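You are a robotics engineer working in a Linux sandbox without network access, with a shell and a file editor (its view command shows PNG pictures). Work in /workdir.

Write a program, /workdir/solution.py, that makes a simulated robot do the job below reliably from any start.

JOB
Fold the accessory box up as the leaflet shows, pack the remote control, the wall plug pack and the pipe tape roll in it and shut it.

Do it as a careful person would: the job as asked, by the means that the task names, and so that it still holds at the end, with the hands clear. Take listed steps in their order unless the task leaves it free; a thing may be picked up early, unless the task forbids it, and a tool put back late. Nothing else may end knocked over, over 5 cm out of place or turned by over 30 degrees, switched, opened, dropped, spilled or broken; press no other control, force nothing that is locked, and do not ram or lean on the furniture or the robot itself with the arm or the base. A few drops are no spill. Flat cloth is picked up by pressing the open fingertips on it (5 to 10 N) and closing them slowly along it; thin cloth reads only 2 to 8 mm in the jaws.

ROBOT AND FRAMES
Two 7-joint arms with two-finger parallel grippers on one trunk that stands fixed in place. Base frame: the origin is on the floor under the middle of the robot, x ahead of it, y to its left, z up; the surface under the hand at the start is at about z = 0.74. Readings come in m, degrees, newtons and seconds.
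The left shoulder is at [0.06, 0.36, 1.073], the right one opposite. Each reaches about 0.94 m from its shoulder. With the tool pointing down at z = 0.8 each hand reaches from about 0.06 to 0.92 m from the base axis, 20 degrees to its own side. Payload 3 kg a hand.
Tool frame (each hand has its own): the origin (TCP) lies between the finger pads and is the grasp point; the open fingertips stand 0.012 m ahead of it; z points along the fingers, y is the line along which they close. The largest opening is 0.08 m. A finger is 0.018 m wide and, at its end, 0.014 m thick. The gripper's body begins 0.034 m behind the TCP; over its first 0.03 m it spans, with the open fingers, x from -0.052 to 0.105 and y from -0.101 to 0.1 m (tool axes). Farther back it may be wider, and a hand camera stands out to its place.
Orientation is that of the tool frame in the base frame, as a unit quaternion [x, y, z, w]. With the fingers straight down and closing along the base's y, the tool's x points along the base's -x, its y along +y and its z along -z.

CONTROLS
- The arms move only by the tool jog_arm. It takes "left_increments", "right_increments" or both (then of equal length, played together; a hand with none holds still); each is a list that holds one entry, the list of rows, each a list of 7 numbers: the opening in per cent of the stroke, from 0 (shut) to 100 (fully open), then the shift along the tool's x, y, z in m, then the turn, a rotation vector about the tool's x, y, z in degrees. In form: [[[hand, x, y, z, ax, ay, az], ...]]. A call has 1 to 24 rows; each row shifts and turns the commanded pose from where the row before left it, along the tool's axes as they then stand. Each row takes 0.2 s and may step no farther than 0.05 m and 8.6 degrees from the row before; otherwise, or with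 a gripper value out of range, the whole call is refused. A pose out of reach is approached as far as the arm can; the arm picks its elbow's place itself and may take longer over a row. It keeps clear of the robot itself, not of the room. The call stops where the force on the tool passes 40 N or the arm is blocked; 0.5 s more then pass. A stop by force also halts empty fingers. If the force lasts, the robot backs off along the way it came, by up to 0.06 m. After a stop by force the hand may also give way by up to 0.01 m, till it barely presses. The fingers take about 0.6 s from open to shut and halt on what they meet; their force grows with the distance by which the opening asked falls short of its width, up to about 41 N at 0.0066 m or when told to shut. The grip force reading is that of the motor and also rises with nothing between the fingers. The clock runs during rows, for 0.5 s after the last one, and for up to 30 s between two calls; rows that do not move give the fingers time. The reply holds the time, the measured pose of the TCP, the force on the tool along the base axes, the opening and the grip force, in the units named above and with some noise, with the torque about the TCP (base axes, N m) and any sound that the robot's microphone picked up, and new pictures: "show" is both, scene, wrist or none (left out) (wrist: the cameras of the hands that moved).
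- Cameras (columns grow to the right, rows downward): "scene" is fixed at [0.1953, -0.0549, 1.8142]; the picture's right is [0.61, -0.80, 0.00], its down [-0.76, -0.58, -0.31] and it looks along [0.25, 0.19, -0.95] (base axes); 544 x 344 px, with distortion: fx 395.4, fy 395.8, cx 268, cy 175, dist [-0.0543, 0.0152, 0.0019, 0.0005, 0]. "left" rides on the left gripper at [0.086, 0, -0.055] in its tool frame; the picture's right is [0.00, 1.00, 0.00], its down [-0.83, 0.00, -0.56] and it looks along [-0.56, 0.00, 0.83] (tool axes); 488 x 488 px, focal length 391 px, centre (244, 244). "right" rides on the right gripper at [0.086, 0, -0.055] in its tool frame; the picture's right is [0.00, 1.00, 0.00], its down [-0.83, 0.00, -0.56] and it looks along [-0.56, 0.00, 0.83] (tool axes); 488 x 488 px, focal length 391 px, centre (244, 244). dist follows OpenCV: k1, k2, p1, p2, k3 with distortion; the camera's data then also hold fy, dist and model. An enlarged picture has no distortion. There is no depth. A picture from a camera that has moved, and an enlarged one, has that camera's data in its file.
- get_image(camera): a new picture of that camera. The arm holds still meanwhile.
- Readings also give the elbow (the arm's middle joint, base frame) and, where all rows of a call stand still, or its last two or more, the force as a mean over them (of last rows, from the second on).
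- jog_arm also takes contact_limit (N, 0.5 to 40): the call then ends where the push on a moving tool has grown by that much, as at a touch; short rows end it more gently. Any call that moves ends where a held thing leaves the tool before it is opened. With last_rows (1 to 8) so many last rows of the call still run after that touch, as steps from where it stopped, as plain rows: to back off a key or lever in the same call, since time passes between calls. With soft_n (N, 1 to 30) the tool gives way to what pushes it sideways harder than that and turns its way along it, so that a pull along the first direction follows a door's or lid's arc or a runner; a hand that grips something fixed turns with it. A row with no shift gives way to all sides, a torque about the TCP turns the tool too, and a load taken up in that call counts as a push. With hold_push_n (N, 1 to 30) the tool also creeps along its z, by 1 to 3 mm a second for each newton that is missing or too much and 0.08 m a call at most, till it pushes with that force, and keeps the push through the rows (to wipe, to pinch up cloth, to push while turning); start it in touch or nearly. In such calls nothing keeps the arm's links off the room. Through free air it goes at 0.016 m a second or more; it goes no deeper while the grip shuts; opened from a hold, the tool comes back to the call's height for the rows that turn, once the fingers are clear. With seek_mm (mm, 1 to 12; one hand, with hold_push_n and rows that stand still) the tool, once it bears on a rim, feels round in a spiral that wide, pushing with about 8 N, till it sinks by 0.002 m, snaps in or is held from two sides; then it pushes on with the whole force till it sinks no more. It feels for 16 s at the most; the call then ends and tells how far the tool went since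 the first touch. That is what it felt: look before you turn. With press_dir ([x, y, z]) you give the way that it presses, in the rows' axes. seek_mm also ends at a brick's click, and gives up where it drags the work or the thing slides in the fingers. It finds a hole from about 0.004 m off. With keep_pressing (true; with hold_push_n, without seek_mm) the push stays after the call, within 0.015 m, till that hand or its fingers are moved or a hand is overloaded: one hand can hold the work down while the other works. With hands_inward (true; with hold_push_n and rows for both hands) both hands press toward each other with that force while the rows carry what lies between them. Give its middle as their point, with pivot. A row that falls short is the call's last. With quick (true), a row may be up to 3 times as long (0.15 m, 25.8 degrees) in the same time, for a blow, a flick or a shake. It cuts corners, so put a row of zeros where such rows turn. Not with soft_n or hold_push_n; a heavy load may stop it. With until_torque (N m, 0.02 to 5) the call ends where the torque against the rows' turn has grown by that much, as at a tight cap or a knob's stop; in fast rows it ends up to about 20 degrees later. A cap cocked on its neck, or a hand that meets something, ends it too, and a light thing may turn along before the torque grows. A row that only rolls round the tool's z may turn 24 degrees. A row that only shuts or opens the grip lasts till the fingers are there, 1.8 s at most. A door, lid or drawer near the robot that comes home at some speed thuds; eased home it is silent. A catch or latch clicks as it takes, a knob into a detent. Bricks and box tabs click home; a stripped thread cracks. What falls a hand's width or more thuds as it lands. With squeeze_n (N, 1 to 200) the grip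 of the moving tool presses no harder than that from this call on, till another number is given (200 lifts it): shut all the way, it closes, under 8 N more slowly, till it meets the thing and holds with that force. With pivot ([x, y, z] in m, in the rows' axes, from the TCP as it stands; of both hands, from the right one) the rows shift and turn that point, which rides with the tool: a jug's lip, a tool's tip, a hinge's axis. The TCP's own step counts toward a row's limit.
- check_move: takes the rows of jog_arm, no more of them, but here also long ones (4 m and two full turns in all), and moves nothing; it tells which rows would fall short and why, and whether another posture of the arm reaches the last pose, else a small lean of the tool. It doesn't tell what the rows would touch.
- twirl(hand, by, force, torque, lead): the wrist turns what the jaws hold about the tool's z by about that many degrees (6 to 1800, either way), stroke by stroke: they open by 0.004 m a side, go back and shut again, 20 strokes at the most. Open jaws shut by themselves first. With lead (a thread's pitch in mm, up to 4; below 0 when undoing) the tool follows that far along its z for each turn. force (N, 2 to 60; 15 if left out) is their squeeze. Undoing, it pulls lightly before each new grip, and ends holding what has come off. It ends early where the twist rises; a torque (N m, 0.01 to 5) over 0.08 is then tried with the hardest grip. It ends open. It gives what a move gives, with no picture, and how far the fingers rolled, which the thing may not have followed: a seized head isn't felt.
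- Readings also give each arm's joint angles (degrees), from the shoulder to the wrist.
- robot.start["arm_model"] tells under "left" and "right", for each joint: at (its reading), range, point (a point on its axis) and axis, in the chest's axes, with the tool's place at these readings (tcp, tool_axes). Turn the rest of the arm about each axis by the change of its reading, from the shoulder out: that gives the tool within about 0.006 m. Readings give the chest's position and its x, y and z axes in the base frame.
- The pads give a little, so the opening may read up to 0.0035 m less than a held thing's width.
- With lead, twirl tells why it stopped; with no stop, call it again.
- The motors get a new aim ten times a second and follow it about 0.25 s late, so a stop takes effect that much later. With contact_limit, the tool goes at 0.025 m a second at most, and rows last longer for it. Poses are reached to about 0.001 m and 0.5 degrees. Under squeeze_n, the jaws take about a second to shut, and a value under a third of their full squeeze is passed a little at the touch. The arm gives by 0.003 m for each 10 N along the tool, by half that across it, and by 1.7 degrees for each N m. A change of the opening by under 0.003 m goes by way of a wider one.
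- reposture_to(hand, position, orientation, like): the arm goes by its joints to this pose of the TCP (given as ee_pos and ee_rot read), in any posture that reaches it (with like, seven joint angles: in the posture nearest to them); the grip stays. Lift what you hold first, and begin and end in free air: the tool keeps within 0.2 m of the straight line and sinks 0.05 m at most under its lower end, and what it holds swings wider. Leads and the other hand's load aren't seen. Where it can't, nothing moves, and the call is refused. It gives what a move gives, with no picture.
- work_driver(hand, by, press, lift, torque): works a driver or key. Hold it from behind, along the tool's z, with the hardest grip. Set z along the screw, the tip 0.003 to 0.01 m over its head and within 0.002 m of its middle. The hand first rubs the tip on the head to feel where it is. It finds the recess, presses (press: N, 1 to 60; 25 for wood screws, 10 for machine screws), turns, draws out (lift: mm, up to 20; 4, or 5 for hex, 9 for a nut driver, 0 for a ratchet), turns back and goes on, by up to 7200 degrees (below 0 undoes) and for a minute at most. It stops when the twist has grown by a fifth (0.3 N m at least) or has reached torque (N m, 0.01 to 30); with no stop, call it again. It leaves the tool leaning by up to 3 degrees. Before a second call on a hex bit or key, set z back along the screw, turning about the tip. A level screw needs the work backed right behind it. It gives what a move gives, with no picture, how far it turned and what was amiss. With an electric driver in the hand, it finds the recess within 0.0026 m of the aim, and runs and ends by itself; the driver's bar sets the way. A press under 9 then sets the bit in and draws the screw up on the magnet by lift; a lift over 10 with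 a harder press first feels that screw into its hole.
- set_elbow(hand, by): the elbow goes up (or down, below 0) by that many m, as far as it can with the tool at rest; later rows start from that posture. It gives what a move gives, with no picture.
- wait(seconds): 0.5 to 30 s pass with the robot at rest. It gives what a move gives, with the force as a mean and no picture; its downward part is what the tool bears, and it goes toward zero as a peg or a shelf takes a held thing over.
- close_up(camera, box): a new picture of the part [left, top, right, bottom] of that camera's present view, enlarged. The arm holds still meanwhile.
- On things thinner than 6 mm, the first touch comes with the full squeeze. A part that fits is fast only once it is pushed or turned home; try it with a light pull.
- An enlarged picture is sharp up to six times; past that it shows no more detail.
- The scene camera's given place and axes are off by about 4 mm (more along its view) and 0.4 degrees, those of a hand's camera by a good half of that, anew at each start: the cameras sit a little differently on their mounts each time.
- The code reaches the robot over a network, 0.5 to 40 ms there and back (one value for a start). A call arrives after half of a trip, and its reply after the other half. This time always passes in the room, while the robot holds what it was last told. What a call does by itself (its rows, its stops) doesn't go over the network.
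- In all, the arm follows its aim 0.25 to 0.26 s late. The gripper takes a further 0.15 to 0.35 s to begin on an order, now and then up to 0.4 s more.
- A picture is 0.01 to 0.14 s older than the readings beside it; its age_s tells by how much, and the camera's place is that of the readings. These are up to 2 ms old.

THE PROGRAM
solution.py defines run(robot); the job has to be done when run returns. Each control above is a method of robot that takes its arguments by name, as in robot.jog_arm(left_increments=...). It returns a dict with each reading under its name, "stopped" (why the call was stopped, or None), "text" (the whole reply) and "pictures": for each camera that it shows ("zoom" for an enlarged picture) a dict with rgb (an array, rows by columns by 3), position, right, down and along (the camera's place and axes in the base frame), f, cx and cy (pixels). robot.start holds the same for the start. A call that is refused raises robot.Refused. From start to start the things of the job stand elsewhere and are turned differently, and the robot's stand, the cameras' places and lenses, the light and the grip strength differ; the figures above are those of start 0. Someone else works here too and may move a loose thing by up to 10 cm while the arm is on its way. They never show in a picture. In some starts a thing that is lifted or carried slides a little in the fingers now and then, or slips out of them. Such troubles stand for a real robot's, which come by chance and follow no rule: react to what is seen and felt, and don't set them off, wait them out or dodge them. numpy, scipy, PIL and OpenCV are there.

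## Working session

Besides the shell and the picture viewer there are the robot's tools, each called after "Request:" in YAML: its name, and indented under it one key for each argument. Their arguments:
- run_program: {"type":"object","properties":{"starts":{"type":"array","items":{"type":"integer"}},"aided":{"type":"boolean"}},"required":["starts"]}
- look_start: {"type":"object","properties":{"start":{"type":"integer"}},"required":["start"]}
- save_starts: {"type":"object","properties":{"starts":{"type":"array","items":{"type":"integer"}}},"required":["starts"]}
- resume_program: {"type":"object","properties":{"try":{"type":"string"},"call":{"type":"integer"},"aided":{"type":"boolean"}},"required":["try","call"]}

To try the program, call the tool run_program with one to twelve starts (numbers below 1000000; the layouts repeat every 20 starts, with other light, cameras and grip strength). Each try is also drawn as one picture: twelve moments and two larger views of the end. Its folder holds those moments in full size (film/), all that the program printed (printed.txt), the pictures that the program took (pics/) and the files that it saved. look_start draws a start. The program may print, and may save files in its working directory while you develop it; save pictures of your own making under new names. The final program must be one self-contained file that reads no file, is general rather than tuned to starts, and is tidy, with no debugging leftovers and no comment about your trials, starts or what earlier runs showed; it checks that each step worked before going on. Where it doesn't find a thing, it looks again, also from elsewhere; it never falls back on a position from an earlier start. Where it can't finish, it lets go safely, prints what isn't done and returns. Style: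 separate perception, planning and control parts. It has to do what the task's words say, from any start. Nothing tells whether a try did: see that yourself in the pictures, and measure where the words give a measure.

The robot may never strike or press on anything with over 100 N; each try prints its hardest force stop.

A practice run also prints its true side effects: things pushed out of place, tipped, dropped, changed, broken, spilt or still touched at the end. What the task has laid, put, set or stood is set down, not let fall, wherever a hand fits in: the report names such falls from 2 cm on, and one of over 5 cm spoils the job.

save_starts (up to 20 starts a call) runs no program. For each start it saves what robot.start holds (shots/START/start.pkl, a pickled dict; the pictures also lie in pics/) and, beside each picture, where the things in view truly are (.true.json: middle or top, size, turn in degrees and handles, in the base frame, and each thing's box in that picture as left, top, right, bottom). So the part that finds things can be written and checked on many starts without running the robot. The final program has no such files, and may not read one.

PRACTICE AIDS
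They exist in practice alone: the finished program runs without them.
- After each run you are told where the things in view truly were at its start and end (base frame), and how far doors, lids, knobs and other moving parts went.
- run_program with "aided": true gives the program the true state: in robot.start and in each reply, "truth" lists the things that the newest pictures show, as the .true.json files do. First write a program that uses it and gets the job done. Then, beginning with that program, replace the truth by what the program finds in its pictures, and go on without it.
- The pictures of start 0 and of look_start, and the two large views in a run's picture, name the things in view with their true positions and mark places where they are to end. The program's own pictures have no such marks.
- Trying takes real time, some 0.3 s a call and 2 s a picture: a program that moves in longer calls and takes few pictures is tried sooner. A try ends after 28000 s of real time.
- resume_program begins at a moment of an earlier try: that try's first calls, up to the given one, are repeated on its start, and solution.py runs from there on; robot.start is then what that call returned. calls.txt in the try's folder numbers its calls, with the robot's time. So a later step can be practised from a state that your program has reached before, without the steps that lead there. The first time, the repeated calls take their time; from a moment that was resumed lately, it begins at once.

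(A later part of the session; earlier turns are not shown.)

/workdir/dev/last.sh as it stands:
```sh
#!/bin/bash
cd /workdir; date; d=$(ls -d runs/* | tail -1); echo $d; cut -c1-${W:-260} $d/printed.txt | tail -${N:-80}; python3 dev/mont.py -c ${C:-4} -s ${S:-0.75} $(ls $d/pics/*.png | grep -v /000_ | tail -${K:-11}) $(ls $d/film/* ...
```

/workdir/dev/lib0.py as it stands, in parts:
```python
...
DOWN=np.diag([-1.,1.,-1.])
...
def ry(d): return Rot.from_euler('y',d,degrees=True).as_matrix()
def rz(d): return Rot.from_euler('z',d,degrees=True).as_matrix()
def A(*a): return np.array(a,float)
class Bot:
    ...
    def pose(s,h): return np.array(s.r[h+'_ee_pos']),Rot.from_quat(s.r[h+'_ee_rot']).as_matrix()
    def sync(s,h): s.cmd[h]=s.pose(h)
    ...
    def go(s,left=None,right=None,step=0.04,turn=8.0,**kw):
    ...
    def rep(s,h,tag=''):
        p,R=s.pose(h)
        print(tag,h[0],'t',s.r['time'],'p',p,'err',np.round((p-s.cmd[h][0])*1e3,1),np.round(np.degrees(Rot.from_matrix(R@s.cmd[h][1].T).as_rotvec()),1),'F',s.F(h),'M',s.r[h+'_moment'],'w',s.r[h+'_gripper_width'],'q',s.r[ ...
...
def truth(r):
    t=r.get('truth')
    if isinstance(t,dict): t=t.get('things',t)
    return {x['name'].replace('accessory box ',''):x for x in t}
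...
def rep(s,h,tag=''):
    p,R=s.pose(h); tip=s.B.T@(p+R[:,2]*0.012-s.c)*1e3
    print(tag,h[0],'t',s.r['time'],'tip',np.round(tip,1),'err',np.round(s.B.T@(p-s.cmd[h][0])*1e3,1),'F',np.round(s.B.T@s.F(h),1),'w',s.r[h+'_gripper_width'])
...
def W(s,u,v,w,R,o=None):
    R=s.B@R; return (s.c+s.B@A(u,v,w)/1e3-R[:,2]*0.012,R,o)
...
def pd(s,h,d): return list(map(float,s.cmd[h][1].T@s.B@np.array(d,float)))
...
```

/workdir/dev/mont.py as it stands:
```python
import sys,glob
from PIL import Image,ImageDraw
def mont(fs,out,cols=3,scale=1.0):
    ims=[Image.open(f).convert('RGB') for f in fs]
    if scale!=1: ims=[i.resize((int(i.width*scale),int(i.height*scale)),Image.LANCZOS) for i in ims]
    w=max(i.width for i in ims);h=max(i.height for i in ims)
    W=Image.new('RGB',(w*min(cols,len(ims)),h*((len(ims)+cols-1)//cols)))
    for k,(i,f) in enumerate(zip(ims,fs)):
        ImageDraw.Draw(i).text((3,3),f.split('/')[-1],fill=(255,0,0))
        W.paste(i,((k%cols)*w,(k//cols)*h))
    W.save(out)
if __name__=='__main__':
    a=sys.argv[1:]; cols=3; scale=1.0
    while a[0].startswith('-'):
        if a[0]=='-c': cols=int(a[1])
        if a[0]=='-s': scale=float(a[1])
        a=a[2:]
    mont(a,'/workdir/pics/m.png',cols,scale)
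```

View /workdir/pics/m.png

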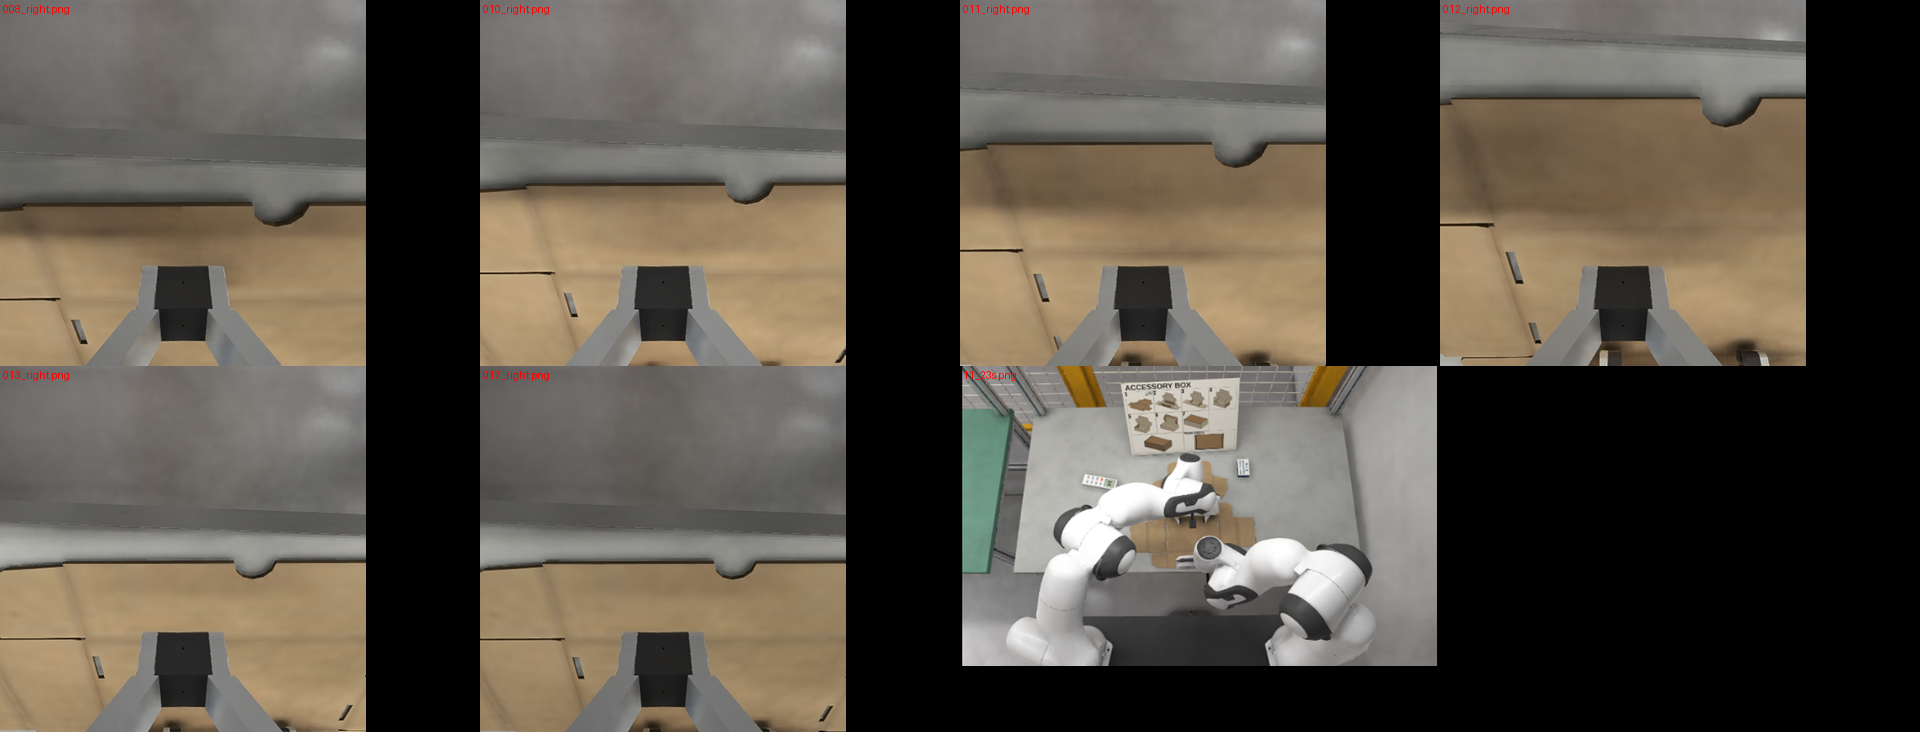

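```bash
cd /workdir/dev && cat >> lib0.py <<'E'
def angles(r,names=None):
    T=truth(r); b=T.get('accessory box')
    print('   box',b and (b['centre'],b['yaw'],b['tilt']),{k:v['now'] for k,v in T.items() if 'now' in v and (abs(v['now'])>0.25 if names is None else k in names)})
def tipof(s,h):
    p,R=s.pose(h); return s.B.T@(p+R[:,2]*0.012-s.c)*1e3
Bot.tip=tipof
E
cat > e4.py <<'E'
def run(robot):
    t0=time.time()
    b=Bot(robot); b.c=A(0.458,-0.0152,0.74); b.B=rz(2.55); W=b.W
    RL=ry(30)@rz(0)@DOWN
    b.go(left=W(48,20,220,RL,100),right=W(-136,-200,250,DOWN,0))
    b.go(left=W(48,0,12,RL))
    b.go(left=[W(48,0,12,RL)]*3,hold_push_n=28,press_dir=b.pd('left',[0,0,-1]),keep_pressing=True); b.rep('left')
    b.go(right=[W(-137,-40,100,DOWN),W(-137,-40,20,DOWN)],show='both'); angles(b.r)
    for name,RR,o,off,F in (('side',DOWN,0,9,6),('back',rz(-90)@DOWN,0,14,6),('pad',rz(-90)@DOWN,40,-16,6)):
        print(name)
        u0=-123.5-off-3
        if name=='pad': RR=ry(-5)@RR
        w0=0 if name!='pad' else 2.6
        b.go(right=[W(u0,-40,30,RR,o),W(u0,-40,8,RR)]); b.rep('right')
        b.go(right=[W(u0,-40,3+w0,RR)]*2,hold_push_n=2,press_dir=b.pd('right',[0,0,-1])); b.rep('right'); b.sync('right')
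        t=b.tip('right')
        b.go(right=[W(*t,RR)]*5,hold_push_n=F,press_dir=b.pd('right',[1,0,0])); b.rep('right'); angles(b.r)
        for k in range(6):
            p,R=b.cmd['right']; 
            b.go(right=[(p+A(0,0,0.001),R),(p+A(0,0,0.002),R)],hold_push_n=F,press_dir=b.pd('right',[1,0,0])); b.rep('right'); angles(b.r)
            if b.tip('right')[0]>t[0]+14: break
        b.sync('right'); t=b.tip('right')
        b.go(right=W(u0,-40,t[2],RR),show='wrist'); angles(b.r); b.rep('left')
    print(time.time()-t0)
E
cat lib0.py e4.py > ../solution.py
```

```text
(no output)
```

Request:
run_program:
  starts: [1]
  aided: true

```text
start 1: the program ran to its end; ended at 37 s after 32 calls; force stops 0; side effects: kit box is still touched; picture: runs/006_start1/film.png
truly, at the start (base frame, m): accessory box middle [0.458, -0.015, 0.741], turned -87.0 degrees; remote control middle [0.672, 0.346, 0.749], turned 169.0 degrees; accessory box inside top [0.462, -0.015, 0.743], turned -87.0 degrees; wall plug pack middle [0.729, -0.217, 0.751], turned 1.0 degrees; pipe tape roll middle [0.408, -0.331, 0.752], turned 105.0 degrees; accessory box left lid wing middle [0.638, 0.108, 0.741], turned to 0.0 degrees (shut 90.0, open 0.0); accessory box left back ear middle [0.544, 0.116, 0.741], turned to 0.0 degrees (shut 90.0, open 0.0); accessory box left inner wall middle [0.449, 0.189, 0.741], turned to 0.0 degrees (shut 90.0, open 0.0); accessory box left wall top middle [0.451, 0.155, 0.741], turned to 0.0 degrees (shut 90.0, open 0.0); accessory box left outer wall middle [0.452, 0.12, 0.741], turned to 0.0 degrees (shut 90.0, open 0.0); accessory box right inner wall middle [0.467, -0.219, 0.741], turned to 0.0 degrees (shut 90.0, open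 0.0); accessory box lid middle [0.643, -0.007, 0.741], turned to -0.0 degrees (shut 90.0, open 0.0); accessory box right wall top middle [0.466, -0.185, 0.741], turned to 0.0 degrees (shut 90.0, open 0.0); accessory box back wall middle [0.551, -0.011, 0.741], turned to -0.0 degrees (shut 90.0, open 0.0); accessory box tuck flap middle [0.73, -0.003, 0.741], turned to -0.0 degrees (shut 90.0, open 0.0); accessory box right outer wall middle [0.464, -0.15, 0.741], turned to 0.0 degrees (shut 90.0, open 0.0)
truly, at the end (base frame, m): accessory box middle [0.462, -0.017, 0.741], turned -87.0 degrees; remote control middle [0.672, 0.346, 0.749], turned 169.0 degrees; accessory box inside top [0.466, -0.016, 0.743], turned -87.0 degrees; wall plug pack middle [0.729, -0.217, 0.751], turned 1.0 degrees; pipe tape roll middle [0.408, -0.331, 0.752], turned 105.0 degrees; accessory box back wall middle [0.555, -0.012, 0.742], turned to 0.1 degrees (shut 90.0, open 0.0); accessory box front wall middle [0.369, -0.021, 0.742], turned to 0.4 degrees (shut 90.0, open 0.0); accessory box right front ear middle [0.377, -0.148, 0.742], turned to -0.0 degrees (shut 90.0, open 0.0); accessory box lid middle [0.646, -0.007, 0.742], turned to 0.0 degrees (shut 90.0, open 0.0); accessory box left back ear middle [0.547, 0.115, 0.742], turned to 0.1 degrees (shut 90.0, open 0.0); accessory box right back ear middle [0.56, -0.139, 0.742], turned to 0.1 degrees (shut 90.0, open 0.0); accessory box left outer wall middle [0.455, 0.118, 0.742], turned to 0.3 degrees (shut 90.0, open 0.0); accessory box right outer wall middle [0.469, -0.151, 0.742], turned to 0.2 degrees (shut 90.0, open 0.0); accessory box left front ear middle [0.364, 0.106, 0.742], turned to -0.0 degrees (shut 90.0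, open 0.0); accessory box left lid wing middle [0.642, 0.108, 0.742], turned to 0.0 degrees (shut 90.0, open 0.0); accessory box right wall top middle [0.47, -0.186, 0.742], turned to -0.0 degrees (shut 90.0, open 0.0)
truly, parts that move: accessory box left lid wing turns from 90 (shut) to 0 (open) degrees: 0 at the start, 0 to 0 on the way, 0 at the end; accessory box left back ear turns from 90 (shut) to 0 (open) degrees: 0 at the start, 0 to 0.1 on the way, 0.1 at the end; accessory box left inner wall turns from 90 (shut) to 0 (open) degrees: 0 at the start, 0 to 0 on the way, 0 at the end; accessory box left wall top turns from 90 (shut) to 0 (open) degrees: 0 at the start, -0.1 to 0 on the way, -0.1 at the end; accessory box left outer wall turns from 90 (shut) to 0 (open) degrees: 0 at the start, 0 to 0.6 on the way, 0.3 at the end; accessory box right inner wall turns from 90 (shut) to 0 (open) degrees: 0 at the start, 0 to 0 on the way, 0 at the end; accessory box lid turns from 90 (shut) to 0 (open) degrees: -0 at the start, -0 to -0 on the way, 0 at the end; accessory box right wall top turns from 90 (shut) to 0 (open) degrees: 0 at the start, 0 to 0 on the way, -0 at the end
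 outer wall': 0.4}
 r t 23.5 tip [-133.4  -39.8    3.6] err [ 4.6 -0.8 -1.1] F [-5.1  0.2 -1.2] w 0.0
   box ([0.462, -0.017, 0.742], -87.0, 0) {'front wall': 1.4, 'left outer wall': 0.4}
 r t 24.4 tip [-133.2  -39.8    5.7] err [ 4.8 -0.8 -1. ] F [-5.3 -1.8 -0.6] w 0.0
   box ([0.462, -0.017, 0.742], -87.0, 0) {'front wall': 3.1, 'left outer wall': 0.4}
 r t 25.4 tip [-132.9  -39.9    7.3] err [ 5.1 -0.9 -1.4] F [-6.3 -1.  -0.4] w 0.0
   box ([0.462, -0.017, 0.742], -87.0, 1) {'back wall': 0.6, 'front wall': 3.5, 'left outer wall': 0.4}
 r t 26.3 tip [-133.1  -39.9    9.4] err [ 4.9 -0.9 -1.3] F [-5.9 -1.3  0.5] w 0.0
   box ([0.462, -0.017, 0.743], -87.0, 1) {'back wall': 1.0, 'front wall': 3.9, 'left outer wall': 0.4}
 r t 27.2 tip [-132.4  -39.8   11.8] err [ 5.6 -0.9 -0.9] F [-5.7 -1.3 -0.5] w 0.0
   box ([0.462, -0.017, 0.743], -87.0, 2) {'back wall': 1.7, 'front wall': 4.4, 'left outer wall': 0.4}
 r t 28.2 tip [-132.7  -39.9   13.4] err [ 5.3 -0.9 -1.3] F [-5.1 -2.2 -0.3] w 0.0
   box ([0.462, -0.017, 0.744], -87.0, 2) {'back wall': 2.1, 'front wall': 4.4, 'left outer wall': 0.4, 'right outer wall': 0.3}
   box ([0.462, -0.017, 0.741], -87.0, 0) {'front wall': 0.6, 'left outer wall': 0.3}
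 l t 28.9 tip [51.5 -1.   7.2] err [ 3.4 -1.  -4.8] F [-1.3  1.6 27.1] w 0.0802
pad
 r t 30.4 tip [-108.2  -39.1    8.8] err [2.2 0.8 0.7] F [-0.9  0.7 -0.2] w 0.032
 r t 31.4 tip [-108.   -39.4    5. ] err [ 2.4  0.5 -0.7] F [-0.6  0.2 -0.7] w 0.032
 r t 32.9 tip [-103.9  -39.6    4.5] err [ 4.2 -0.2 -0.4] F [-4.3 -0.3 -0.1] w 0.033
   box ([0.462, -0.017, 0.741], -87.0, 0) {'front wall': 0.5, 'left outer wall': 0.3}
 r t 33.9 tip [-101.7  -39.7    6.8] err [ 6.3 -0.3 -0.1] F [-1.3 -0.7  0.5] w 0.0321
   box ([0.462, -0.017, 0.741], -87.0, 0) {'front wall': 0.4, 'left outer wall': 0.3}
 r t 34.8 tip [-97.9 -40.2   8.4] err [10.1 -0.8 -0.5] F [ 0.   0.4 -0.8] w 0.0321
   box ([0.462, -0.017, 0.741], -87.0, 0) {'front wall': 0.4, 'left outer wall': 0.3}
 r t 35.7 tip [-94.1 -39.8  11.4] err [13.9 -0.4  0.5] F [ 0.3  0.4 -0.2] w 0.0321
   box ([0.462, -0.017, 0.741], -87.0, 0) {'front wall': 0.4, 'left outer wall': 0.3}
 r t 36.7 tip [-90.2 -39.6  12.7] err [17.8 -0.2 -0.2] F [-0.1  0.2 -0.4] w 0.0321
   box ([0.462, -0.017, 0.741], -87.0, 0) {'front wall': 0.4, 'left outer wall': 0.3}
   box ([0.462, -0.017, 0.741], -87.0, 0) {'front wall': 0.4, 'left outer wall': 0.3}
 l t 37.4 tip [51.6 -1.   7.2] err [ 3.5 -1.  -4.8] F [-0.9  1.6 27.9] w 0.0802
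87.5495171546936
```

```bash
/workdir/dev/last.sh >/dev/null
```

```text
(no output)
```

```bash
cd /workdir; head -42 runs/006_start1/printed.txt | cut -c1-170
```

```text
 l t 4.7 tip [48.4  0.2  7.3] err [ 0.4  0.2 -4.7] F [-8.9  4.9 25.7] w 0.0802
   box ([0.459, -0.015, 0.741], -87.0, 0) {}
side
 r t 8.0 tip [-135.5  -39.     8.2] err [-0.1  1.   0.2] F [-0.6  0.1 -0.4] w 0.0
 r t 8.9 tip [-135.9  -39.5    2. ] err [-0.5  0.5 -1. ] F [ 0.7 -0.   0.3] w 0.0
 r t 10.4 tip [-130.9  -39.7    0.9] err [ 5.1 -0.2 -1.1] F [-4.1 -0.9  0.4] w 0.0
   box ([0.46, -0.016, 0.742], -87.0, 0) {'left outer wall': 0.6}
 r t 11.4 tip [-130.5  -39.7    2.4] err [ 5.6 -0.1 -1.6] F [-6.1 -1.6 -0.8] w 0.0
   box ([0.461, -0.016, 0.742], -87.0, 0) {'front wall': 1.2, 'left outer wall': 0.6}
 r t 12.3 tip [-130.   -39.9    4.7] err [ 6.  -0.3 -1.3] F [-3.9 -1.4 -1.3] w 0.0
   box ([0.461, -0.016, 0.742], -87.0, 0) {'front wall': 2.8, 'left outer wall': 0.6}
 r t 13.3 tip [-129.9  -39.8    6.6] err [ 6.1 -0.3 -1.4] F [-7.1 -1.3 -1.1] w 0.0
   box ([0.461, -0.016, 0.742], -87.0, 1) {'back wall': 0.6, 'front wall': 3.3, 'left outer wall': 0.6}
 r t 14.2 tip [-129.6  -39.6    8.4] err [ 6.5 -0.1 -1.6] F [-6.6 -0.5 -0.8] w 0.0
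   box ([0.461, -0.016, 0.742], -87.0, 1) {'back wall': 1.0, 'front wall': 3.6, 'left outer wall': 0.6}
 r t 15.2 tip [-129.3  -39.3   10.5] err [ 6.8  0.2 -1.5] F [-6.3 -2.2 -0.1] w 0.0
   box ([0.461, -0.016, 0.743], -87.0, 1) {'back wall': 1.4, 'front wall': 4.1, 'left outer wall': 0.6}
 r t 16.1 tip [-129.3  -39.3   12.6] err [ 6.8  0.2 -1.4] F [-5.4 -0.3 -1.4] w 0.0
   box ([0.462, -0.016, 0.743], -87.0, 2) {'back wall': 1.8, 'front wall': 4.4, 'left outer wall': 0.6, 'right outer wall': 0.3}
   box ([0.461, -0.016, 0.742], -87.0, 0) {'front wall': 0.7, 'left outer wall': 0.4}
 l t 16.9 tip [50.9 -0.9  7.2] err [ 2.8 -0.8 -4.8] F [-2.   2.4 26.7] w 0.0802
back
 r t 20.0 tip [-137.3  -39.1    9.4] err [3.1 0.8 1.4] F [-0.1  0.6  0.8] w 0.0
 r t 21.0 tip [-137.9  -38.9    2.7] err [ 2.5  1.  -0.3] F [0.1 0.7 0.3] w 0.0
 r t 22.5 tip [-133.7  -39.8    2.1] err [ 4.3 -0.8 -0.6] F [-6.3 -1.7 -0.1] w 0.0
   box ([0.462, -0.016, 0.741], -87.0, 0) {'left outer wall': 0.4}
 r t 23.5 tip [-133.4  -39.8    3.6] err [ 4.6 -0.8 -1.1] F [-5.1  0.2 -1.2] w 0.0
   box ([0.462, -0.017, 0.742], -87.0, 0) {'front wall': 1.4, 'left outer wall': 0.4}
 r t 24.4 tip [-133.2  -39.8    5.7] err [ 4.8 -0.8 -1. ] F [-5.3 -1.8 -0.6] w 0.0
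   box ([0.462, -0.017, 0.742], -87.0, 0) {'front wall': 3.1, 'left outer wall': 0.4}
 r t 25.4 tip [-132.9  -39.9    7.3] err [ 5.1 -0.9 -1.4] F [-6.3 -1.  -0.4] w 0.0
   box ([0.462, -0.017, 0.742], -87.0, 1) {'back wall': 0.6, 'front wall': 3.5, 'left outer wall': 0.4}
 r t 26.3 tip [-133.1  -39.9    9.4] err [ 4.9 -0.9 -1.3] F [-5.9 -1.3  0.5] w 0.0
   box ([0.462, -0.017, 0.743], -87.0, 1) {'back wall': 1.0, 'front wall': 3.9, 'left outer wall': 0.4}
 r t 27.2 tip [-132.4  -39.8   11.8] err [ 5.6 -0.9 -0.9] F [-5.7 -1.3 -0.5] w 0.0
   box ([0.462, -0.017, 0.743], -87.0, 2) {'back wall': 1.7, 'front wall': 4.4, 'left outer wall': 0.4}
 r t 28.2 tip [-132.7  -39.9   13.4] err [ 5.3 -0.9 -1.3] F [-5.1 -2.2 -0.3] w 0.0
   box ([0.462, -0.017, 0.744], -87.0, 2) {'back wall': 2.1, 'front wall': 4.4, 'left outer wall': 0.4, 'right outer wall': 0.3}
   box ([0.462, -0.017, 0.741], -87.0, 0) {'front wall': 0.6, 'left outer wall': 0.3}
 l t 28.9 tip [51.5 -1.   7.2] err [ 3.4 -1.  -4.8] F [-1.3  1.6 27.1] w 0.0802
pad
 r t 30.4 tip [-108.2  -39.1    8.8] err [2.2 0.8 0.7] F [-0.9  0.7 -0.2] w 0.032
```

```bash
cd /workdir/dev && cat > e5.py <<'E'
def run(robot):
    t0=time.time()
    b=Bot(robot); b.c=A(0.458,-0.0152,0.74); b.B=rz(2.55); W=b.W
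    RL=ry(42)@rz(0)@DOWN; RR=DOWN
    b.go(left=W(20,20,220,RL,100),right=W(-136,-200,250,DOWN,0))
    b.go(left=W(20,0,14,RL))
    b.go(left=[W(20,0,14,RL)]*3,hold_push_n=22,press_dir=b.pd('left',[0,0,-1]),keep_pressing=True); b.rep('left')
    b.go(right=[W(-137,-40,100,DOWN),W(-137,-40,6,DOWN)],show='both'); angles(b.r)
    b.go(right=[W(-136,-40,3,RR)]*2,hold_push_n=2,press_dir=b.pd('right',[0,0,-1])); b.rep('right'); b.sync('right')
    t=b.tip('right')
    b.go(right=[W(t[0],t[1],0.6,RR)]*5,hold_push_n=6,press_dir=b.pd('right',[1,0,0])); b.rep('right'); angles(b.r)
    a0=0
    for a in (5,10,15,20,25,30,40):
        p,R=b.cmd['right']
        d=lambda a: b.B@A(-np.cos(np.radians(a)),0,np.sin(np.radians(a)))*0.062
        b.go(right=[(p+d(x)-d(a0),R) for x in np.linspace(a0,a,4)[1:]],hold_push_n=5,press_dir=b.pd('right',[np.cos(np.radians(a)),0,-np.sin(np.radians(a))*0])); b.rep('right',a); angles(b.r); a0=a
    b.sync('right')
    def mean(): 
        b.r=robot.wait(seconds=1); b.rep('right'); angles(b.r)
    for u in (-95,-85,-72,-60,-48):
        b.go(right=W(u,-40,32,RR),step=0.01); mean()
        b.go(right=W(u-40,-40,32,RR),step=0.02); angles(b.r); mean()
        if u in(-72,-48):
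            b.r=robot.wait(seconds=5); angles(b.r)
    b.go(right=W(-100,-40,32,RR),show='both')
    print(time.time()-t0)
E
cat lib0.py e5.py > ../solution.py
```

```text
(no output)
```

Request:
run_program:
  starts: [1]
  aided: true

```text
start 1: the program ran to its end; ended at 57 s after 36 calls; force stops 1, the hardest at 40 N; side effects: kit box is still touched; picture: runs/007_start1/film.png
truly, at the start (base frame, m): accessory box middle [0.458, -0.015, 0.741], turned -87.0 degrees; remote control middle [0.672, 0.346, 0.749], turned 169.0 degrees; accessory box inside top [0.462, -0.015, 0.743], turned -87.0 degrees; wall plug pack middle [0.729, -0.217, 0.751], turned 1.0 degrees; pipe tape roll middle [0.408, -0.331, 0.752], turned 105.0 degrees; accessory box left lid wing middle [0.638, 0.108, 0.741], turned to 0.0 degrees (shut 90.0, open 0.0); accessory box left back ear middle [0.544, 0.116, 0.741], turned to 0.0 degrees (shut 90.0, open 0.0); accessory box left inner wall middle [0.449, 0.189, 0.741], turned to 0.0 degrees (shut 90.0, open 0.0); accessory box left wall top middle [0.451, 0.155, 0.741], turned to 0.0 degrees (shut 90.0, open 0.0); accessory box left outer wall middle [0.452, 0.12, 0.741], turned to 0.0 degrees (shut 90.0, open 0.0); accessory box right inner wall middle [0.467, -0.219, 0.741], turned to 0.0 degrees (shut 90.0, open 0.0); accessory box lid middle [0.643, -0.007, 0.741], turned to -0.0 degrees (shut 90.0, open 0.0); accessory box right wall top middle [0.466, -0.185, 0.741], turned to 0.0 degrees (shut 90.0, open 0.0); accessory box back wall middle [0.551, -0.011, 0.741], turned to -0.0 degrees (shut 90.0, open 0.0); accessory box tuck flap middle [0.73, -0.003, 0.741], turned to -0.0 degrees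 (shut 90.0, open 0.0); accessory box right outer wall middle [0.464, -0.15, 0.741], turned to 0.0 degrees (shut 90.0, open 0.0)
truly, at the end (base frame, m): accessory box middle [0.462, -0.016, 0.741], turned -87.0 degrees; remote control middle [0.672, 0.346, 0.749], turned 169.0 degrees; accessory box inside top [0.466, -0.016, 0.743], turned -87.0 degrees; wall plug pack middle [0.729, -0.217, 0.751], turned 1.0 degrees; accessory box front wall middle [0.369, -0.021, 0.742], turned to 0.1 degrees (shut 90.0, open 0.0); accessory box back wall middle [0.555, -0.011, 0.741], turned to -0.0 degrees (shut 90.0, open 0.0); accessory box right front ear middle [0.376, -0.148, 0.742], turned to 0.0 degrees (shut 90.0, open 0.0); accessory box left outer wall middle [0.455, 0.119, 0.742], turned to 0.1 degrees (shut 90.0, open 0.0); accessory box right outer wall middle [0.468, -0.151, 0.742], turned to 0.0 degrees (shut 90.0, open 0.0); accessory box left back ear middle [0.547, 0.116, 0.742], turned to 0.0 degrees (shut 90.0, open 0.0); accessory box right back ear middle [0.56, -0.139, 0.742], turned to 0.0 degrees (shut 90.0, open 0.0); accessory box lid middle [0.646, -0.007, 0.741], turned to -0.0 degrees (shut 90.0, open 0.0); accessory box left front ear middle [0.363, 0.107, 0.742], turned to -0.0 degrees (shut 90.0, open 0.0); accessory box left wall top middle [0.453, 0.154, 0.742], turned to -0.0 degrees (shut 90.0, open 0.0); accessory box right wall top middle [0.47, -0.186, 0.742], turned to -0.0 degrees (shut 90.0, open 0.0); accessory box left lid wing middle [0.641, 0.109, 0.741], turned to 0.0 degrees (shut 90.0, open 0.0)
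truly, parts that move: accessory box left lid wing turns from 90 (shut) to 0 (open) degrees: 0 at the start, 0 to 0 on the way, 0 at the end; accessory box left back ear turns from 90 (shut) to 0 (open) degrees: 0 at the start, 0 to 0 on the way, 0 at the end; accessory box left inner wall turns from 90 (shut) to 0 (open) degrees: 0 at the start, 0 to 0 on the way, 0 at the end; accessory box left wall top turns from 90 (shut) to 0 (open) degrees: 0 at the start, 0 to 0 on the way, -0 at the end; accessory box left outer wall turns from 90 (shut) to 0 (open) degrees: 0 at the start, 0 to 0.1 on the way, 0.1 at the end; accessory box right inner wall turns from 90 (shut) to 0 (open) degrees: 0 at the start, 0 to 0 on the way, -0 at the end; accessory box lid turns from 90 (shut) to 0 (open) degrees: -0 at the start, -0 to -0 on the way, -0 at the end; accessory box right wall top turns from 90 (shut) to 0 (open) degrees: 0 at the start, 0 to 0 on the way, -0 at the end
.0, 0) {}
5 r t 10.4 tip [-127.3  -42.1    5.9] err [ 4.6 -0.2 -0. ] F [-0.4  0.3 -0.5] w 0.0
   box ([0.461, -0.016, 0.741], -87.0, 0) {}
10 r t 11.5 tip [-121.9  -42.    11.5] err [ 9.3 -0.2  0.2] F [-0.4 -0.1 -0.1] w 0.0
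   box ([0.461, -0.016, 0.741], -87.0, 0) {}
15 r t 12.7 tip [-115.5  -42.    17. ] err [14.5 -0.1  0.5] F [0.  0.5 0.4] w 0.0
   box ([0.461, -0.016, 0.741], -87.0, 0) {}
20 r t 13.8 tip [-109.2  -41.8   21.5] err [19.2  0.1 -0.2] F [-0.4  0.5 -0.6] w 0.0
   box ([0.461, -0.016, 0.741], -87.0, 0) {}
25 r t 14.9 tip [-102.5  -41.7   26.5] err [23.8  0.2 -0.2] F [0.4 0.2 0.1] w 0.0
   box ([0.461, -0.016, 0.741], -87.0, 0) {}
30 r t 16.1 tip [-95.  -41.5  31.5] err [28.8  0.3  0. ] F [-0.4 -0.1  0.6] w 0.0
   box ([0.461, -0.016, 0.741], -87.0, 0) {}
40 r t 17.2 tip [-83.  -41.8  40.3] err [34.6  0.1 -0.1] F [-0.3  0.1 -0.6] w 0.0
   box ([0.461, -0.016, 0.741], -87.0, 0) {}
 r t 19.7 tip [-95.8 -39.8  31.8] err [-0.8  0.2 -0.2] F [-0.4 -0.6  0.1] w 0.0
   box ([0.461, -0.016, 0.741], -87.0, 0) {}
   box ([0.461, -0.016, 0.741], -87.0, 0) {}
 r t 22.2 tip [-136.1  -40.2   32.3] err [-1.1 -0.2  0.3] F [ 0.3 -0.9 -0.4] w 0.0
   box ([0.461, -0.016, 0.741], -87.0, 0) {}
 r t 25.3 tip [-85.  -39.4  31.2] err [ 0.1  0.6 -0.8] F [ 0.3 -0.8  0.1] w 0.0
   box ([0.461, -0.016, 0.741], -87.0, 0) {}
   box ([0.461, -0.016, 0.741], -87.0, 0) {}
 r t 27.8 tip [-127.2  -40.3   31.5] err [-2.2 -0.3 -0.5] F [-0.2  0.8 -0.2] w 0.0
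   box ([0.461, -0.016, 0.741], -87.0, 0) {}
 r t 31.0 tip [-72.5 -39.8  31.1] err [-0.4  0.3 -0.9] F [-0.2  0.3  0.1] w 0.0
   box ([0.461, -0.016, 0.741], -87.0, 0) {}
   box ([0.461, -0.016, 0.741], -87.0, 0) {}
 r t 33.5 tip [-110.6  -39.8   31.7] err [ 1.4  0.3 -0.3] F [0.  1.1 0. ] w 0.0
   box ([0.461, -0.016, 0.741], -87.0, 0) {}
   box ([0.461, -0.016, 0.741], -87.0, 0) {}
 r t 42.3 tip [-60.6 -39.2  31.8] err [-0.6  0.9 -0.2] F [-0.2 -0.1  0.1] w 0.0
   box ([0.461, -0.016, 0.741], -87.0, 0) {}
   box ([0.461, -0.016, 0.741], -87.0, 0) {}
 r t 44.8 tip [-100.6  -40.7   31.2] err [-0.6 -0.7 -0.8] F [ 0.3 -0.1  0.6] w 0.0
   box ([0.461, -0.016, 0.741], -87.0, 0) {}
 r t 48.1 tip [-48.5 -40.   31.2] err [-0.4  0.  -0.8] F [ 0.5 -0.4 -0.2] w 0.0
   box ([0.461, -0.016, 0.741], -87.0, 0) {}
   box ([0.462, -0.016, 0.741], -87.0, 0) {}
 r t 50.6 tip [-89.  -40.4  31.6] err [-1.  -0.4 -0.4] F [ 0.3 -0.1 -0.4] w 0.0
   box ([0.462, -0.016, 0.741], -87.0, 0) {}
   box ([0.462, -0.016, 0.741], -87.0, 0) {}
111.09088039398193
```

```bash
/workdir/dev/last.sh
```

```text
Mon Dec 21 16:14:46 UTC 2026
runs/007_start1
 l t 4.8 tip [20.7  0.6  8.8] err [ 0.7  0.6 -5.2] F [-6.2  6.3 25. ] w 0.08
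   box ([0.458, -0.015, 0.741], -87.0, 0) {}
 r t 8.1 tip [-134.8  -41.7    3.4] err [ 1.2 -1.6  0.4] F [ 0.2 -0.3  0.3] w 0.0
STOP stopped in row 3 (left hand): the force on the tool passed its limit at 40 N (the readings are from after the stop); the commanded pose is now the measured one
 r t 9.2 tip [-132.1  -41.9    0.5] err [0. 0. 0.] F [ 0.   0.3 -0.4] w 0.0
   box ([0.459, -0.015, 0.741], -87.0, 0) {}
5 r t 10.4 tip [-127.3  -42.1    5.9] err [ 4.6 -0.2 -0. ] F [-0.4  0.3 -0.5] w 0.0
   box ([0.461, -0.016, 0.741], -87.0, 0) {}
10 r t 11.5 tip [-121.9  -42.    11.5] err [ 9.3 -0.2  0.2] F [-0.4 -0.1 -0.1] w 0.0
   box ([0.461, -0.016, 0.741], -87.0, 0) {}
15 r t 12.7 tip [-115.5  -42.    17. ] err [14.5 -0.1  0.5] F [0.  0.5 0.4] w 0.0
   box ([0.461, -0.016, 0.741], -87.0, 0) {}
20 r t 13.8 tip [-109.2  -41.8   21.5] err [19.2  0.1 -0.2] F [-0.4  0.5 -0.6] w 0.0
   box ([0.461, -0.016, 0.741], -87.0, 0) {}
25 r t 14.9 tip [-102.5  -41.7   26.5] err [23.8  0.2 -0.2] F [0.4 0.2 0.1] w 0.0
   box ([0.461, -0.016, 0.741], -87.0, 0) {}
30 r t 16.1 tip [-95.  -41.5  31.5] err [28.8  0.3  0. ] F [-0.4 -0.1  0.6] w 0.0
   box ([0.461, -0.016, 0.741], -87.0, 0) {}
40 r t 17.2 tip [-83.  -41.8  40.3] err [34.6  0.1 -0.1] F [-0.3  0.1 -0.6] w 0.0
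   box ([0.461, -0.016, 0.741], -87.0, 0) {}
 r t 19.7 tip [-95.8 -39.8  31.8] err [-0.8  0.2 -0.2] F [-0.4 -0.6  0.1] w 0.0
   box ([0.461, -0.016, 0.741], -87.0, 0) {}
   box ([0.461, -0.016, 0.741], -87.0, 0) {}
 r t 22.2 tip [-136.1  -40.2   32.3] err [-1.1 -0.2  0.3] F [ 0.3 -0.9 -0.4] w 0.0
   box ([0.461, -0.016, 0.741], -87.0, 0) {}
 r t 25.3 tip [-85.  -39.4  31.2] err [ 0.1  0.6 -0.8] F [ 0.3 -0.8  0.1] w 0.0
   box ([0.461, -0.016, 0.741], -87.0, 0) {}
   box ([0.461, -0.016, 0.741], -87.0, 0) {}
 r t 27.8 tip [-127.2  -40.3   31.5] err [-2.2 -0.3 -0.5] F [-0.2  0.8 -0.2] w 0.0
   box ([0.461, -0.016, 0.741], -87.0, 0) {}
 r t 31.0 tip [-72.5 -39.8  31.1] err [-0.4  0.3 -0.9] F [-0.2  0.3  0.1] w 0.0
   box ([0.461, -0.016, 0.741], -87.0, 0) {}
   box ([0.461, -0.016, 0.741], -87.0, 0) {}
 r t 33.5 tip [-110.6  -39.8   31.7] err [ 1.4  0.3 -0.3] F [0.  1.1 0. ] w 0.0
   box ([0.461, -0.016, 0.741], -87.0, 0) {}
   box ([0.461, -0.016, 0.741], -87.0, 0) {}
 r t 42.3 tip [-60.6 -39.2  31.8] err [-0.6  0.9 -0.2] F [-0.2 -0.1  0.1] w 0.0
   box ([0.461, -0.016, 0.741], -87.0, 0) {}
   box ([0.461, -0.016, 0.741], -87.0, 0) {}
 r t 44.8 tip [-100.6  -40.7   31.2] err [-0.6 -0.7 -0.8] F [ 0.3 -0.1  0.6] w 0.0
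   box ([0.461, -0.016, 0.741], -87.0, 0) {}
 r t 48.1 tip [-48.5 -40.   31.2] err [-0.4  0.  -0.8] F [ 0.5 -0.4 -0.2] w 0.0
   box ([0.461, -0.016, 0.741], -87.0, 0) {}
   box ([0.462, -0.016, 0.741], -87.0, 0) {}
 r t 50.6 tip [-89.  -40.4  31.6] err [-1.  -0.4 -0.4] F [ 0.3 -0.1 -0.4] w 0.0
   box ([0.462, -0.016, 0.741], -87.0, 0) {}
   box ([0.462, -0.016, 0.741], -87.0, 0) {}
111.09088039398193
```

```bash
cd /workdir/dev && sed -i "s/,keep_pressing=True//; s/hold_push_n=22/hold_push_n=18/" e5.py && python3 - <<'E'
s=open('e5.py').read()
s=s.replace("b.rep('right',a); angles(b.r); a0=a","b.rep('right',a); angles(b.r); a0=a; assert truth(b.r)['front wall']['now']>a/3")
s=s.replace("    a0=0\n","    a0=0; b.rep('left')\n")
open('e5.py','w').write(s)
E
cat lib0.py e5.py > ../solution.py
```

```text
(no output)
```

Request:
run_program:
  starts: [1]
  aided: true

```text
start 1: the program crashed; ended at 10 s after 7 calls; force stops 1, the hardest at 40 N; side effects: kit box is still touched; picture: runs/008_start1/film.png
truly, at the start (base frame, m): accessory box middle [0.458, -0.015, 0.741], turned -87.0 degrees; remote control middle [0.672, 0.346, 0.749], turned 169.0 degrees; accessory box inside top [0.462, -0.015, 0.743], turned -87.0 degrees; wall plug pack middle [0.729, -0.217, 0.751], turned 1.0 degrees; pipe tape roll middle [0.408, -0.331, 0.752], turned 105.0 degrees; accessory box left lid wing middle [0.638, 0.108, 0.741], turned to 0.0 degrees (shut 90.0, open 0.0); accessory box left back ear middle [0.544, 0.116, 0.741], turned to 0.0 degrees (shut 90.0, open 0.0); accessory box left inner wall middle [0.449, 0.189, 0.741], turned to 0.0 degrees (shut 90.0, open 0.0); accessory box left wall top middle [0.451, 0.155, 0.741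], turned to 0.0 degrees (shut 90.0, open 0.0); accessory box left outer wall middle [0.452, 0.12, 0.741], turned to 0.0 degrees (shut 90.0, open 0.0); accessory box right inner wall middle [0.467, -0.219, 0.741], turned to 0.0 degrees (shut 90.0, open 0.0); accessory box lid middle [0.643, -0.007, 0.741], turned to -0.0 degrees (shut 90.0, open 0.0); accessory box right wall top middle [0.466, -0.185, 0.741], turned to 0.0 degrees (shut 90.0, open 0.0); accessory box back wall middle [0.551, -0.011, 0.741], turned to -0.0 degrees (shut 90.0, open 0.0); accessory box tuck flap middle [0.73, -0.003, 0.741], turned to -0.0 degrees (shut 90.0, open 0.0); accessory box right outer wall middle [0.464, -0.15, 0.741], turned to 0.0 degrees (shut 90.0, open 0.0)
truly, at the end (base frame, m): accessory box middle [0.463, -0.016, 0.741], turned -87.0 degrees; remote control middle [0.672, 0.346, 0.749], turned 169.0 degrees; accessory box inside top [0.467, -0.016, 0.743], turned -87.0 degrees; wall plug pack middle [0.729, -0.217, 0.751], turned 1.0 degrees; accessory box front wall middle [0.37, -0.021, 0.742], turned to 0.5 degrees (shut 90.0, open 0.0); accessory box back wall middle [0.556, -0.011, 0.741], turned to -0.0 degrees (shut 90.0, open 0.0); accessory box right front ear middle [0.378, -0.148, 0.742], turned to 0.0 degrees (shut 90.0, open 0.0); accessory box left outer wall middle [0.456, 0.119, 0.742], turned to 0.0 degrees (shut 90.0, open 0.0); accessory box right outer wall middle [0.47, -0.151, 0.742], turned to 0.0 degrees (shut 90.0, open 0.0); accessory box left back ear middle [0.548, 0.116, 0.742], turned to 0.0 degrees (shut 90.0, open 0.0); accessory box right back ear middle [0.561, -0.138, 0.742], turned to 0.0 degrees (shut 90.0, open 0.0); accessory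 box lid middle [0.647, -0.006, 0.741], turned to 0.0 degrees (shut 90.0, open 0.0); accessory box left wall top middle [0.454, 0.154, 0.742], turned to -0.0 degrees (shut 90.0, open 0.0); accessory box right wall top middle [0.472, -0.185, 0.742], turned to -0.0 degrees (shut 90.0, open 0.0); accessory box left front ear middle [0.365, 0.107, 0.742], turned to 0.0 degrees (shut 90.0, open 0.0); accessory box left lid wing middle [0.642, 0.109, 0.742], turned to 0.0 degrees (shut 90.0, open 0.0)
truly, parts that move: accessory box left lid wing turns from 90 (shut) to 0 (open) degrees: 0 at the start, 0 to 0 on the way, 0 at the end; accessory box left back ear turns from 90 (shut) to 0 (open) degrees: 0 at the start, 0 to 0 on the way, 0 at the end; accessory box left inner wall turns from 90 (shut) to 0 (open) degrees: 0 at the start, 0 to 0 on the way, 0 at the end; accessory box left wall top turns from 90 (shut) to 0 (open) degrees: 0 at the start, 0 to 0 on the way, -0 at the end; accessory box left outer wall turns from 90 (shut) to 0 (open) degrees: 0 at the start, 0 to 0.1 on the way, 0 at the end; accessory box right inner wall turns from 90 (shut) to 0 (open) degrees: 0 at the start, 0 to 0 on the way, 0 at the end; accessory box lid turns from 90 (shut) to 0 (open) degrees: -0 at the start, -0 to -0 on the way, 0 at the end; accessory box right wall top turns from 90 (shut) to 0 (open) degrees: 0 at the start, 0 to 0 on the way, -0 at the end
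 l t 4.7 tip [20.8  0.1  8.7] err [ 0.8  0.1 -5.3] F [-5.9  5.1 22.1] w 0.0802
   box ([0.459, -0.015, 0.741], -87.0, 0) {}
 r t 8.0 tip [-134.5  -41.8    3.1] err [ 1.4 -1.8  0.1] F [ 0.3 -0.7  0.2] w 0.0
STOP stopped in row 4 (left hand): the force on the tool passed its limit at 40 N (the readings are from after the stop); the commanded pose is now the measured one
 r t 9.2 tip [-131.6  -42.2    0.5] err [0. 0. 0.] F [ 0.3 -0.4 -0.1] w 0.0
   box ([0.46, -0.016, 0.741], -87.0, 0) {}
 l t 9.2 tip [22.   0.1  9.2] err [ 2.   0.1 -4.8] F [0.6 1.3 1.8] w 0.0801
5 r t 10.4 tip [-126.8  -42.3    5.4] err [ 4.6 -0.1 -0.5] F [-0.  -0.1  0.4] w 0.0
   box ([0.463, -0.016, 0.741], -87.0, 0) {'front wall': 0.5}
Traceback (most recent call last):
  File "solution.py", line 103, in run
    b.go(right=[(p+d(x)-d(a0),R) for x in np.linspace(a0,a,4)[1:]],hold_push_n=5,press_dir=b.pd('right',[np.cos(np.radians(a)),0,-np.sin(np.radians(a))*0])); b.rep('right',a); angles(b.r); a0=a; assert truth(b.r)['front wall']['now']>a/3
                                                                                                                                                                                                          ^^^^^^^^^^^^^^^^^^^^^^^^^^^^^^^^^^^
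AssertionError
```

```bash
/workdir/dev/last.sh | head -24
```

```text
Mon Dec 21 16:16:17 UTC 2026
runs/008_start1
 l t 4.7 tip [20.8  0.1  8.7] err [ 0.8  0.1 -5.3] F [-5.9  5.1 22.1] w 0.0802
   box ([0.459, -0.015, 0.741], -87.0, 0) {}
 r t 8.0 tip [-134.5  -41.8    3.1] err [ 1.4 -1.8  0.1] F [ 0.3 -0.7  0.2] w 0.0
STOP stopped in row 4 (left hand): the force on the tool passed its limit at 40 N (the readings are from after the stop); the commanded pose is now the measured one
 r t 9.2 tip [-131.6  -42.2    0.5] err [0. 0. 0.] F [ 0.3 -0.4 -0.1] w 0.0
   box ([0.46, -0.016, 0.741], -87.0, 0) {}
 l t 9.2 tip [22.   0.1  9.2] err [ 2.   0.1 -4.8] F [0.6 1.3 1.8] w 0.0801
5 r t 10.4 tip [-126.8  -42.3    5.4] err [ 4.6 -0.1 -0.5] F [-0.  -0.1  0.4] w 0.0
   box ([0.463, -0.016, 0.741], -87.0, 0) {'front wall': 0.5}
Traceback (most recent call last):
  File "solution.py", line 103, in run
    b.go(right=[(p+d(x)-d(a0),R) for x in np.linspace(a0,a,4)[1:]],hold_push_n=5,press_dir=b.pd('right',[np.cos(np.radians(a)),0,-np.sin(np.radians(a))*0])); b.rep('right',a); angles(b.r); a0=a; assert truth(b.r)['front wall']['now']>a/3
                                                                                                                                                                                                          ^^^^^^^^^^^^^^^^^^^^^^^^^^^^^^^^^^^
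AssertionError
```

View /workdir/runs/008_start1/film.png

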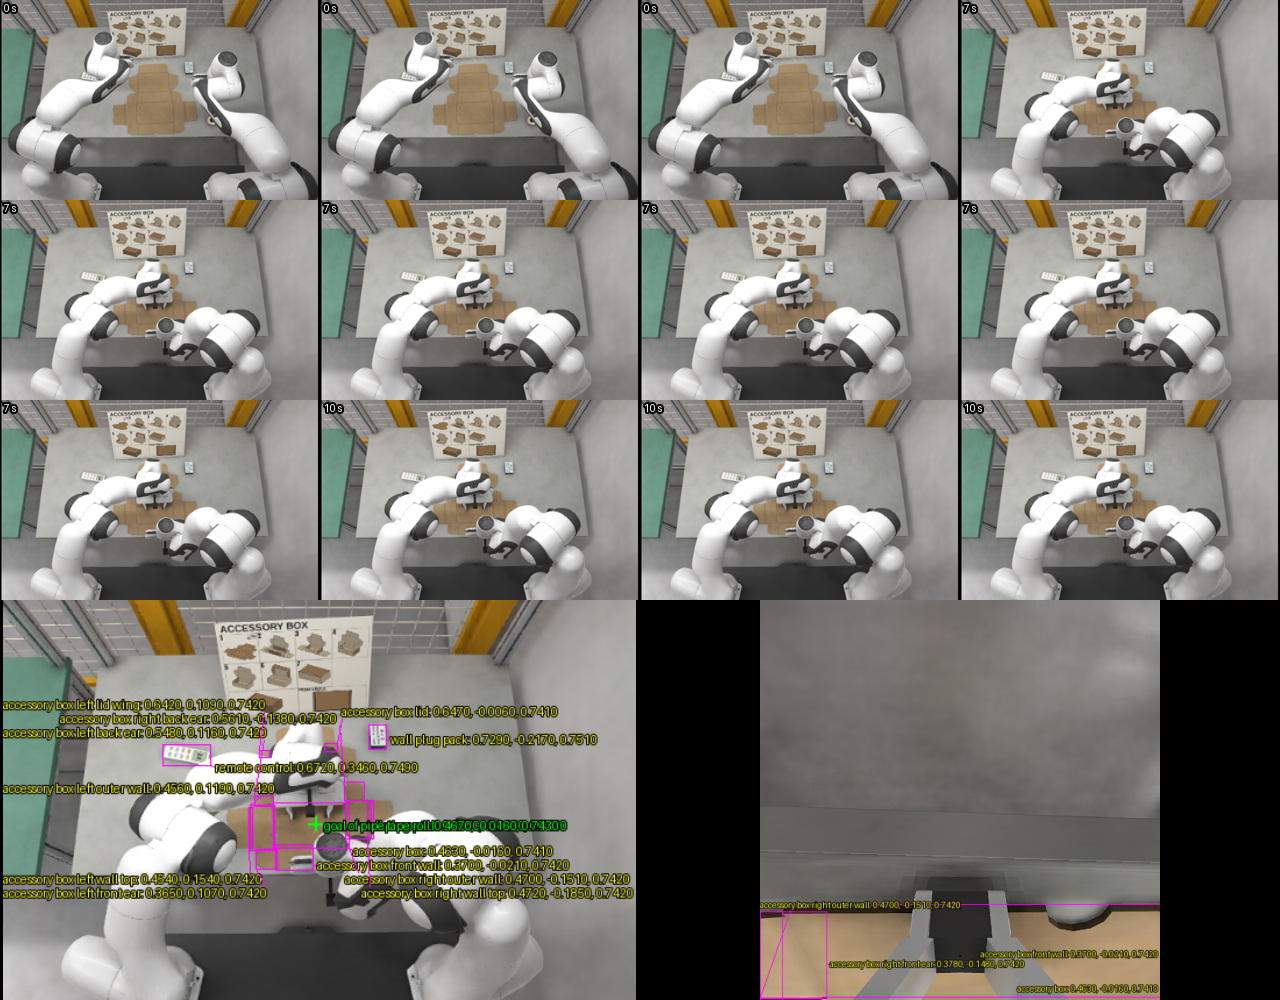

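```bash
cd /workdir; cat runs/008_start1/calls.txt; ls runs/008_start1/pics
```

```text
1 1.8 s jog_arm
2 3.5 s jog_arm
3 4.7 s jog_arm
4 7.0 s jog_arm
5 8.0 s jog_arm
6 9.2 s jog_arm
7 10.4 s jog_arm
000_left.json
000_left.png
000_right.json
000_right.png
000_scene.json
000_scene.png
004_right.json
004_right.png
004_scene.json
004_scene.png
```

```bash
cd /workdir/dev && cat > e6.py <<'E'
def run(robot):
    t0=time.time()
    b=Bot(robot); b.c=A(0.458,-0.0152,0.74); b.B=rz(2.55); W=b.W
    RL=ry(42)@rz(0)@DOWN; RR=DOWN
    b.rep('left')
    for k in range(8):
        b.go(right=W(-134.5+k*0.6,-42,0.8,RR)); b.rep('left'); b.rep('right'); print(b.r['left_moment'])
    angles(b.r)
    print(time.time()-t0)
E
cat lib0.py e6.py > ../solution.py
```

```text
(no output)
```

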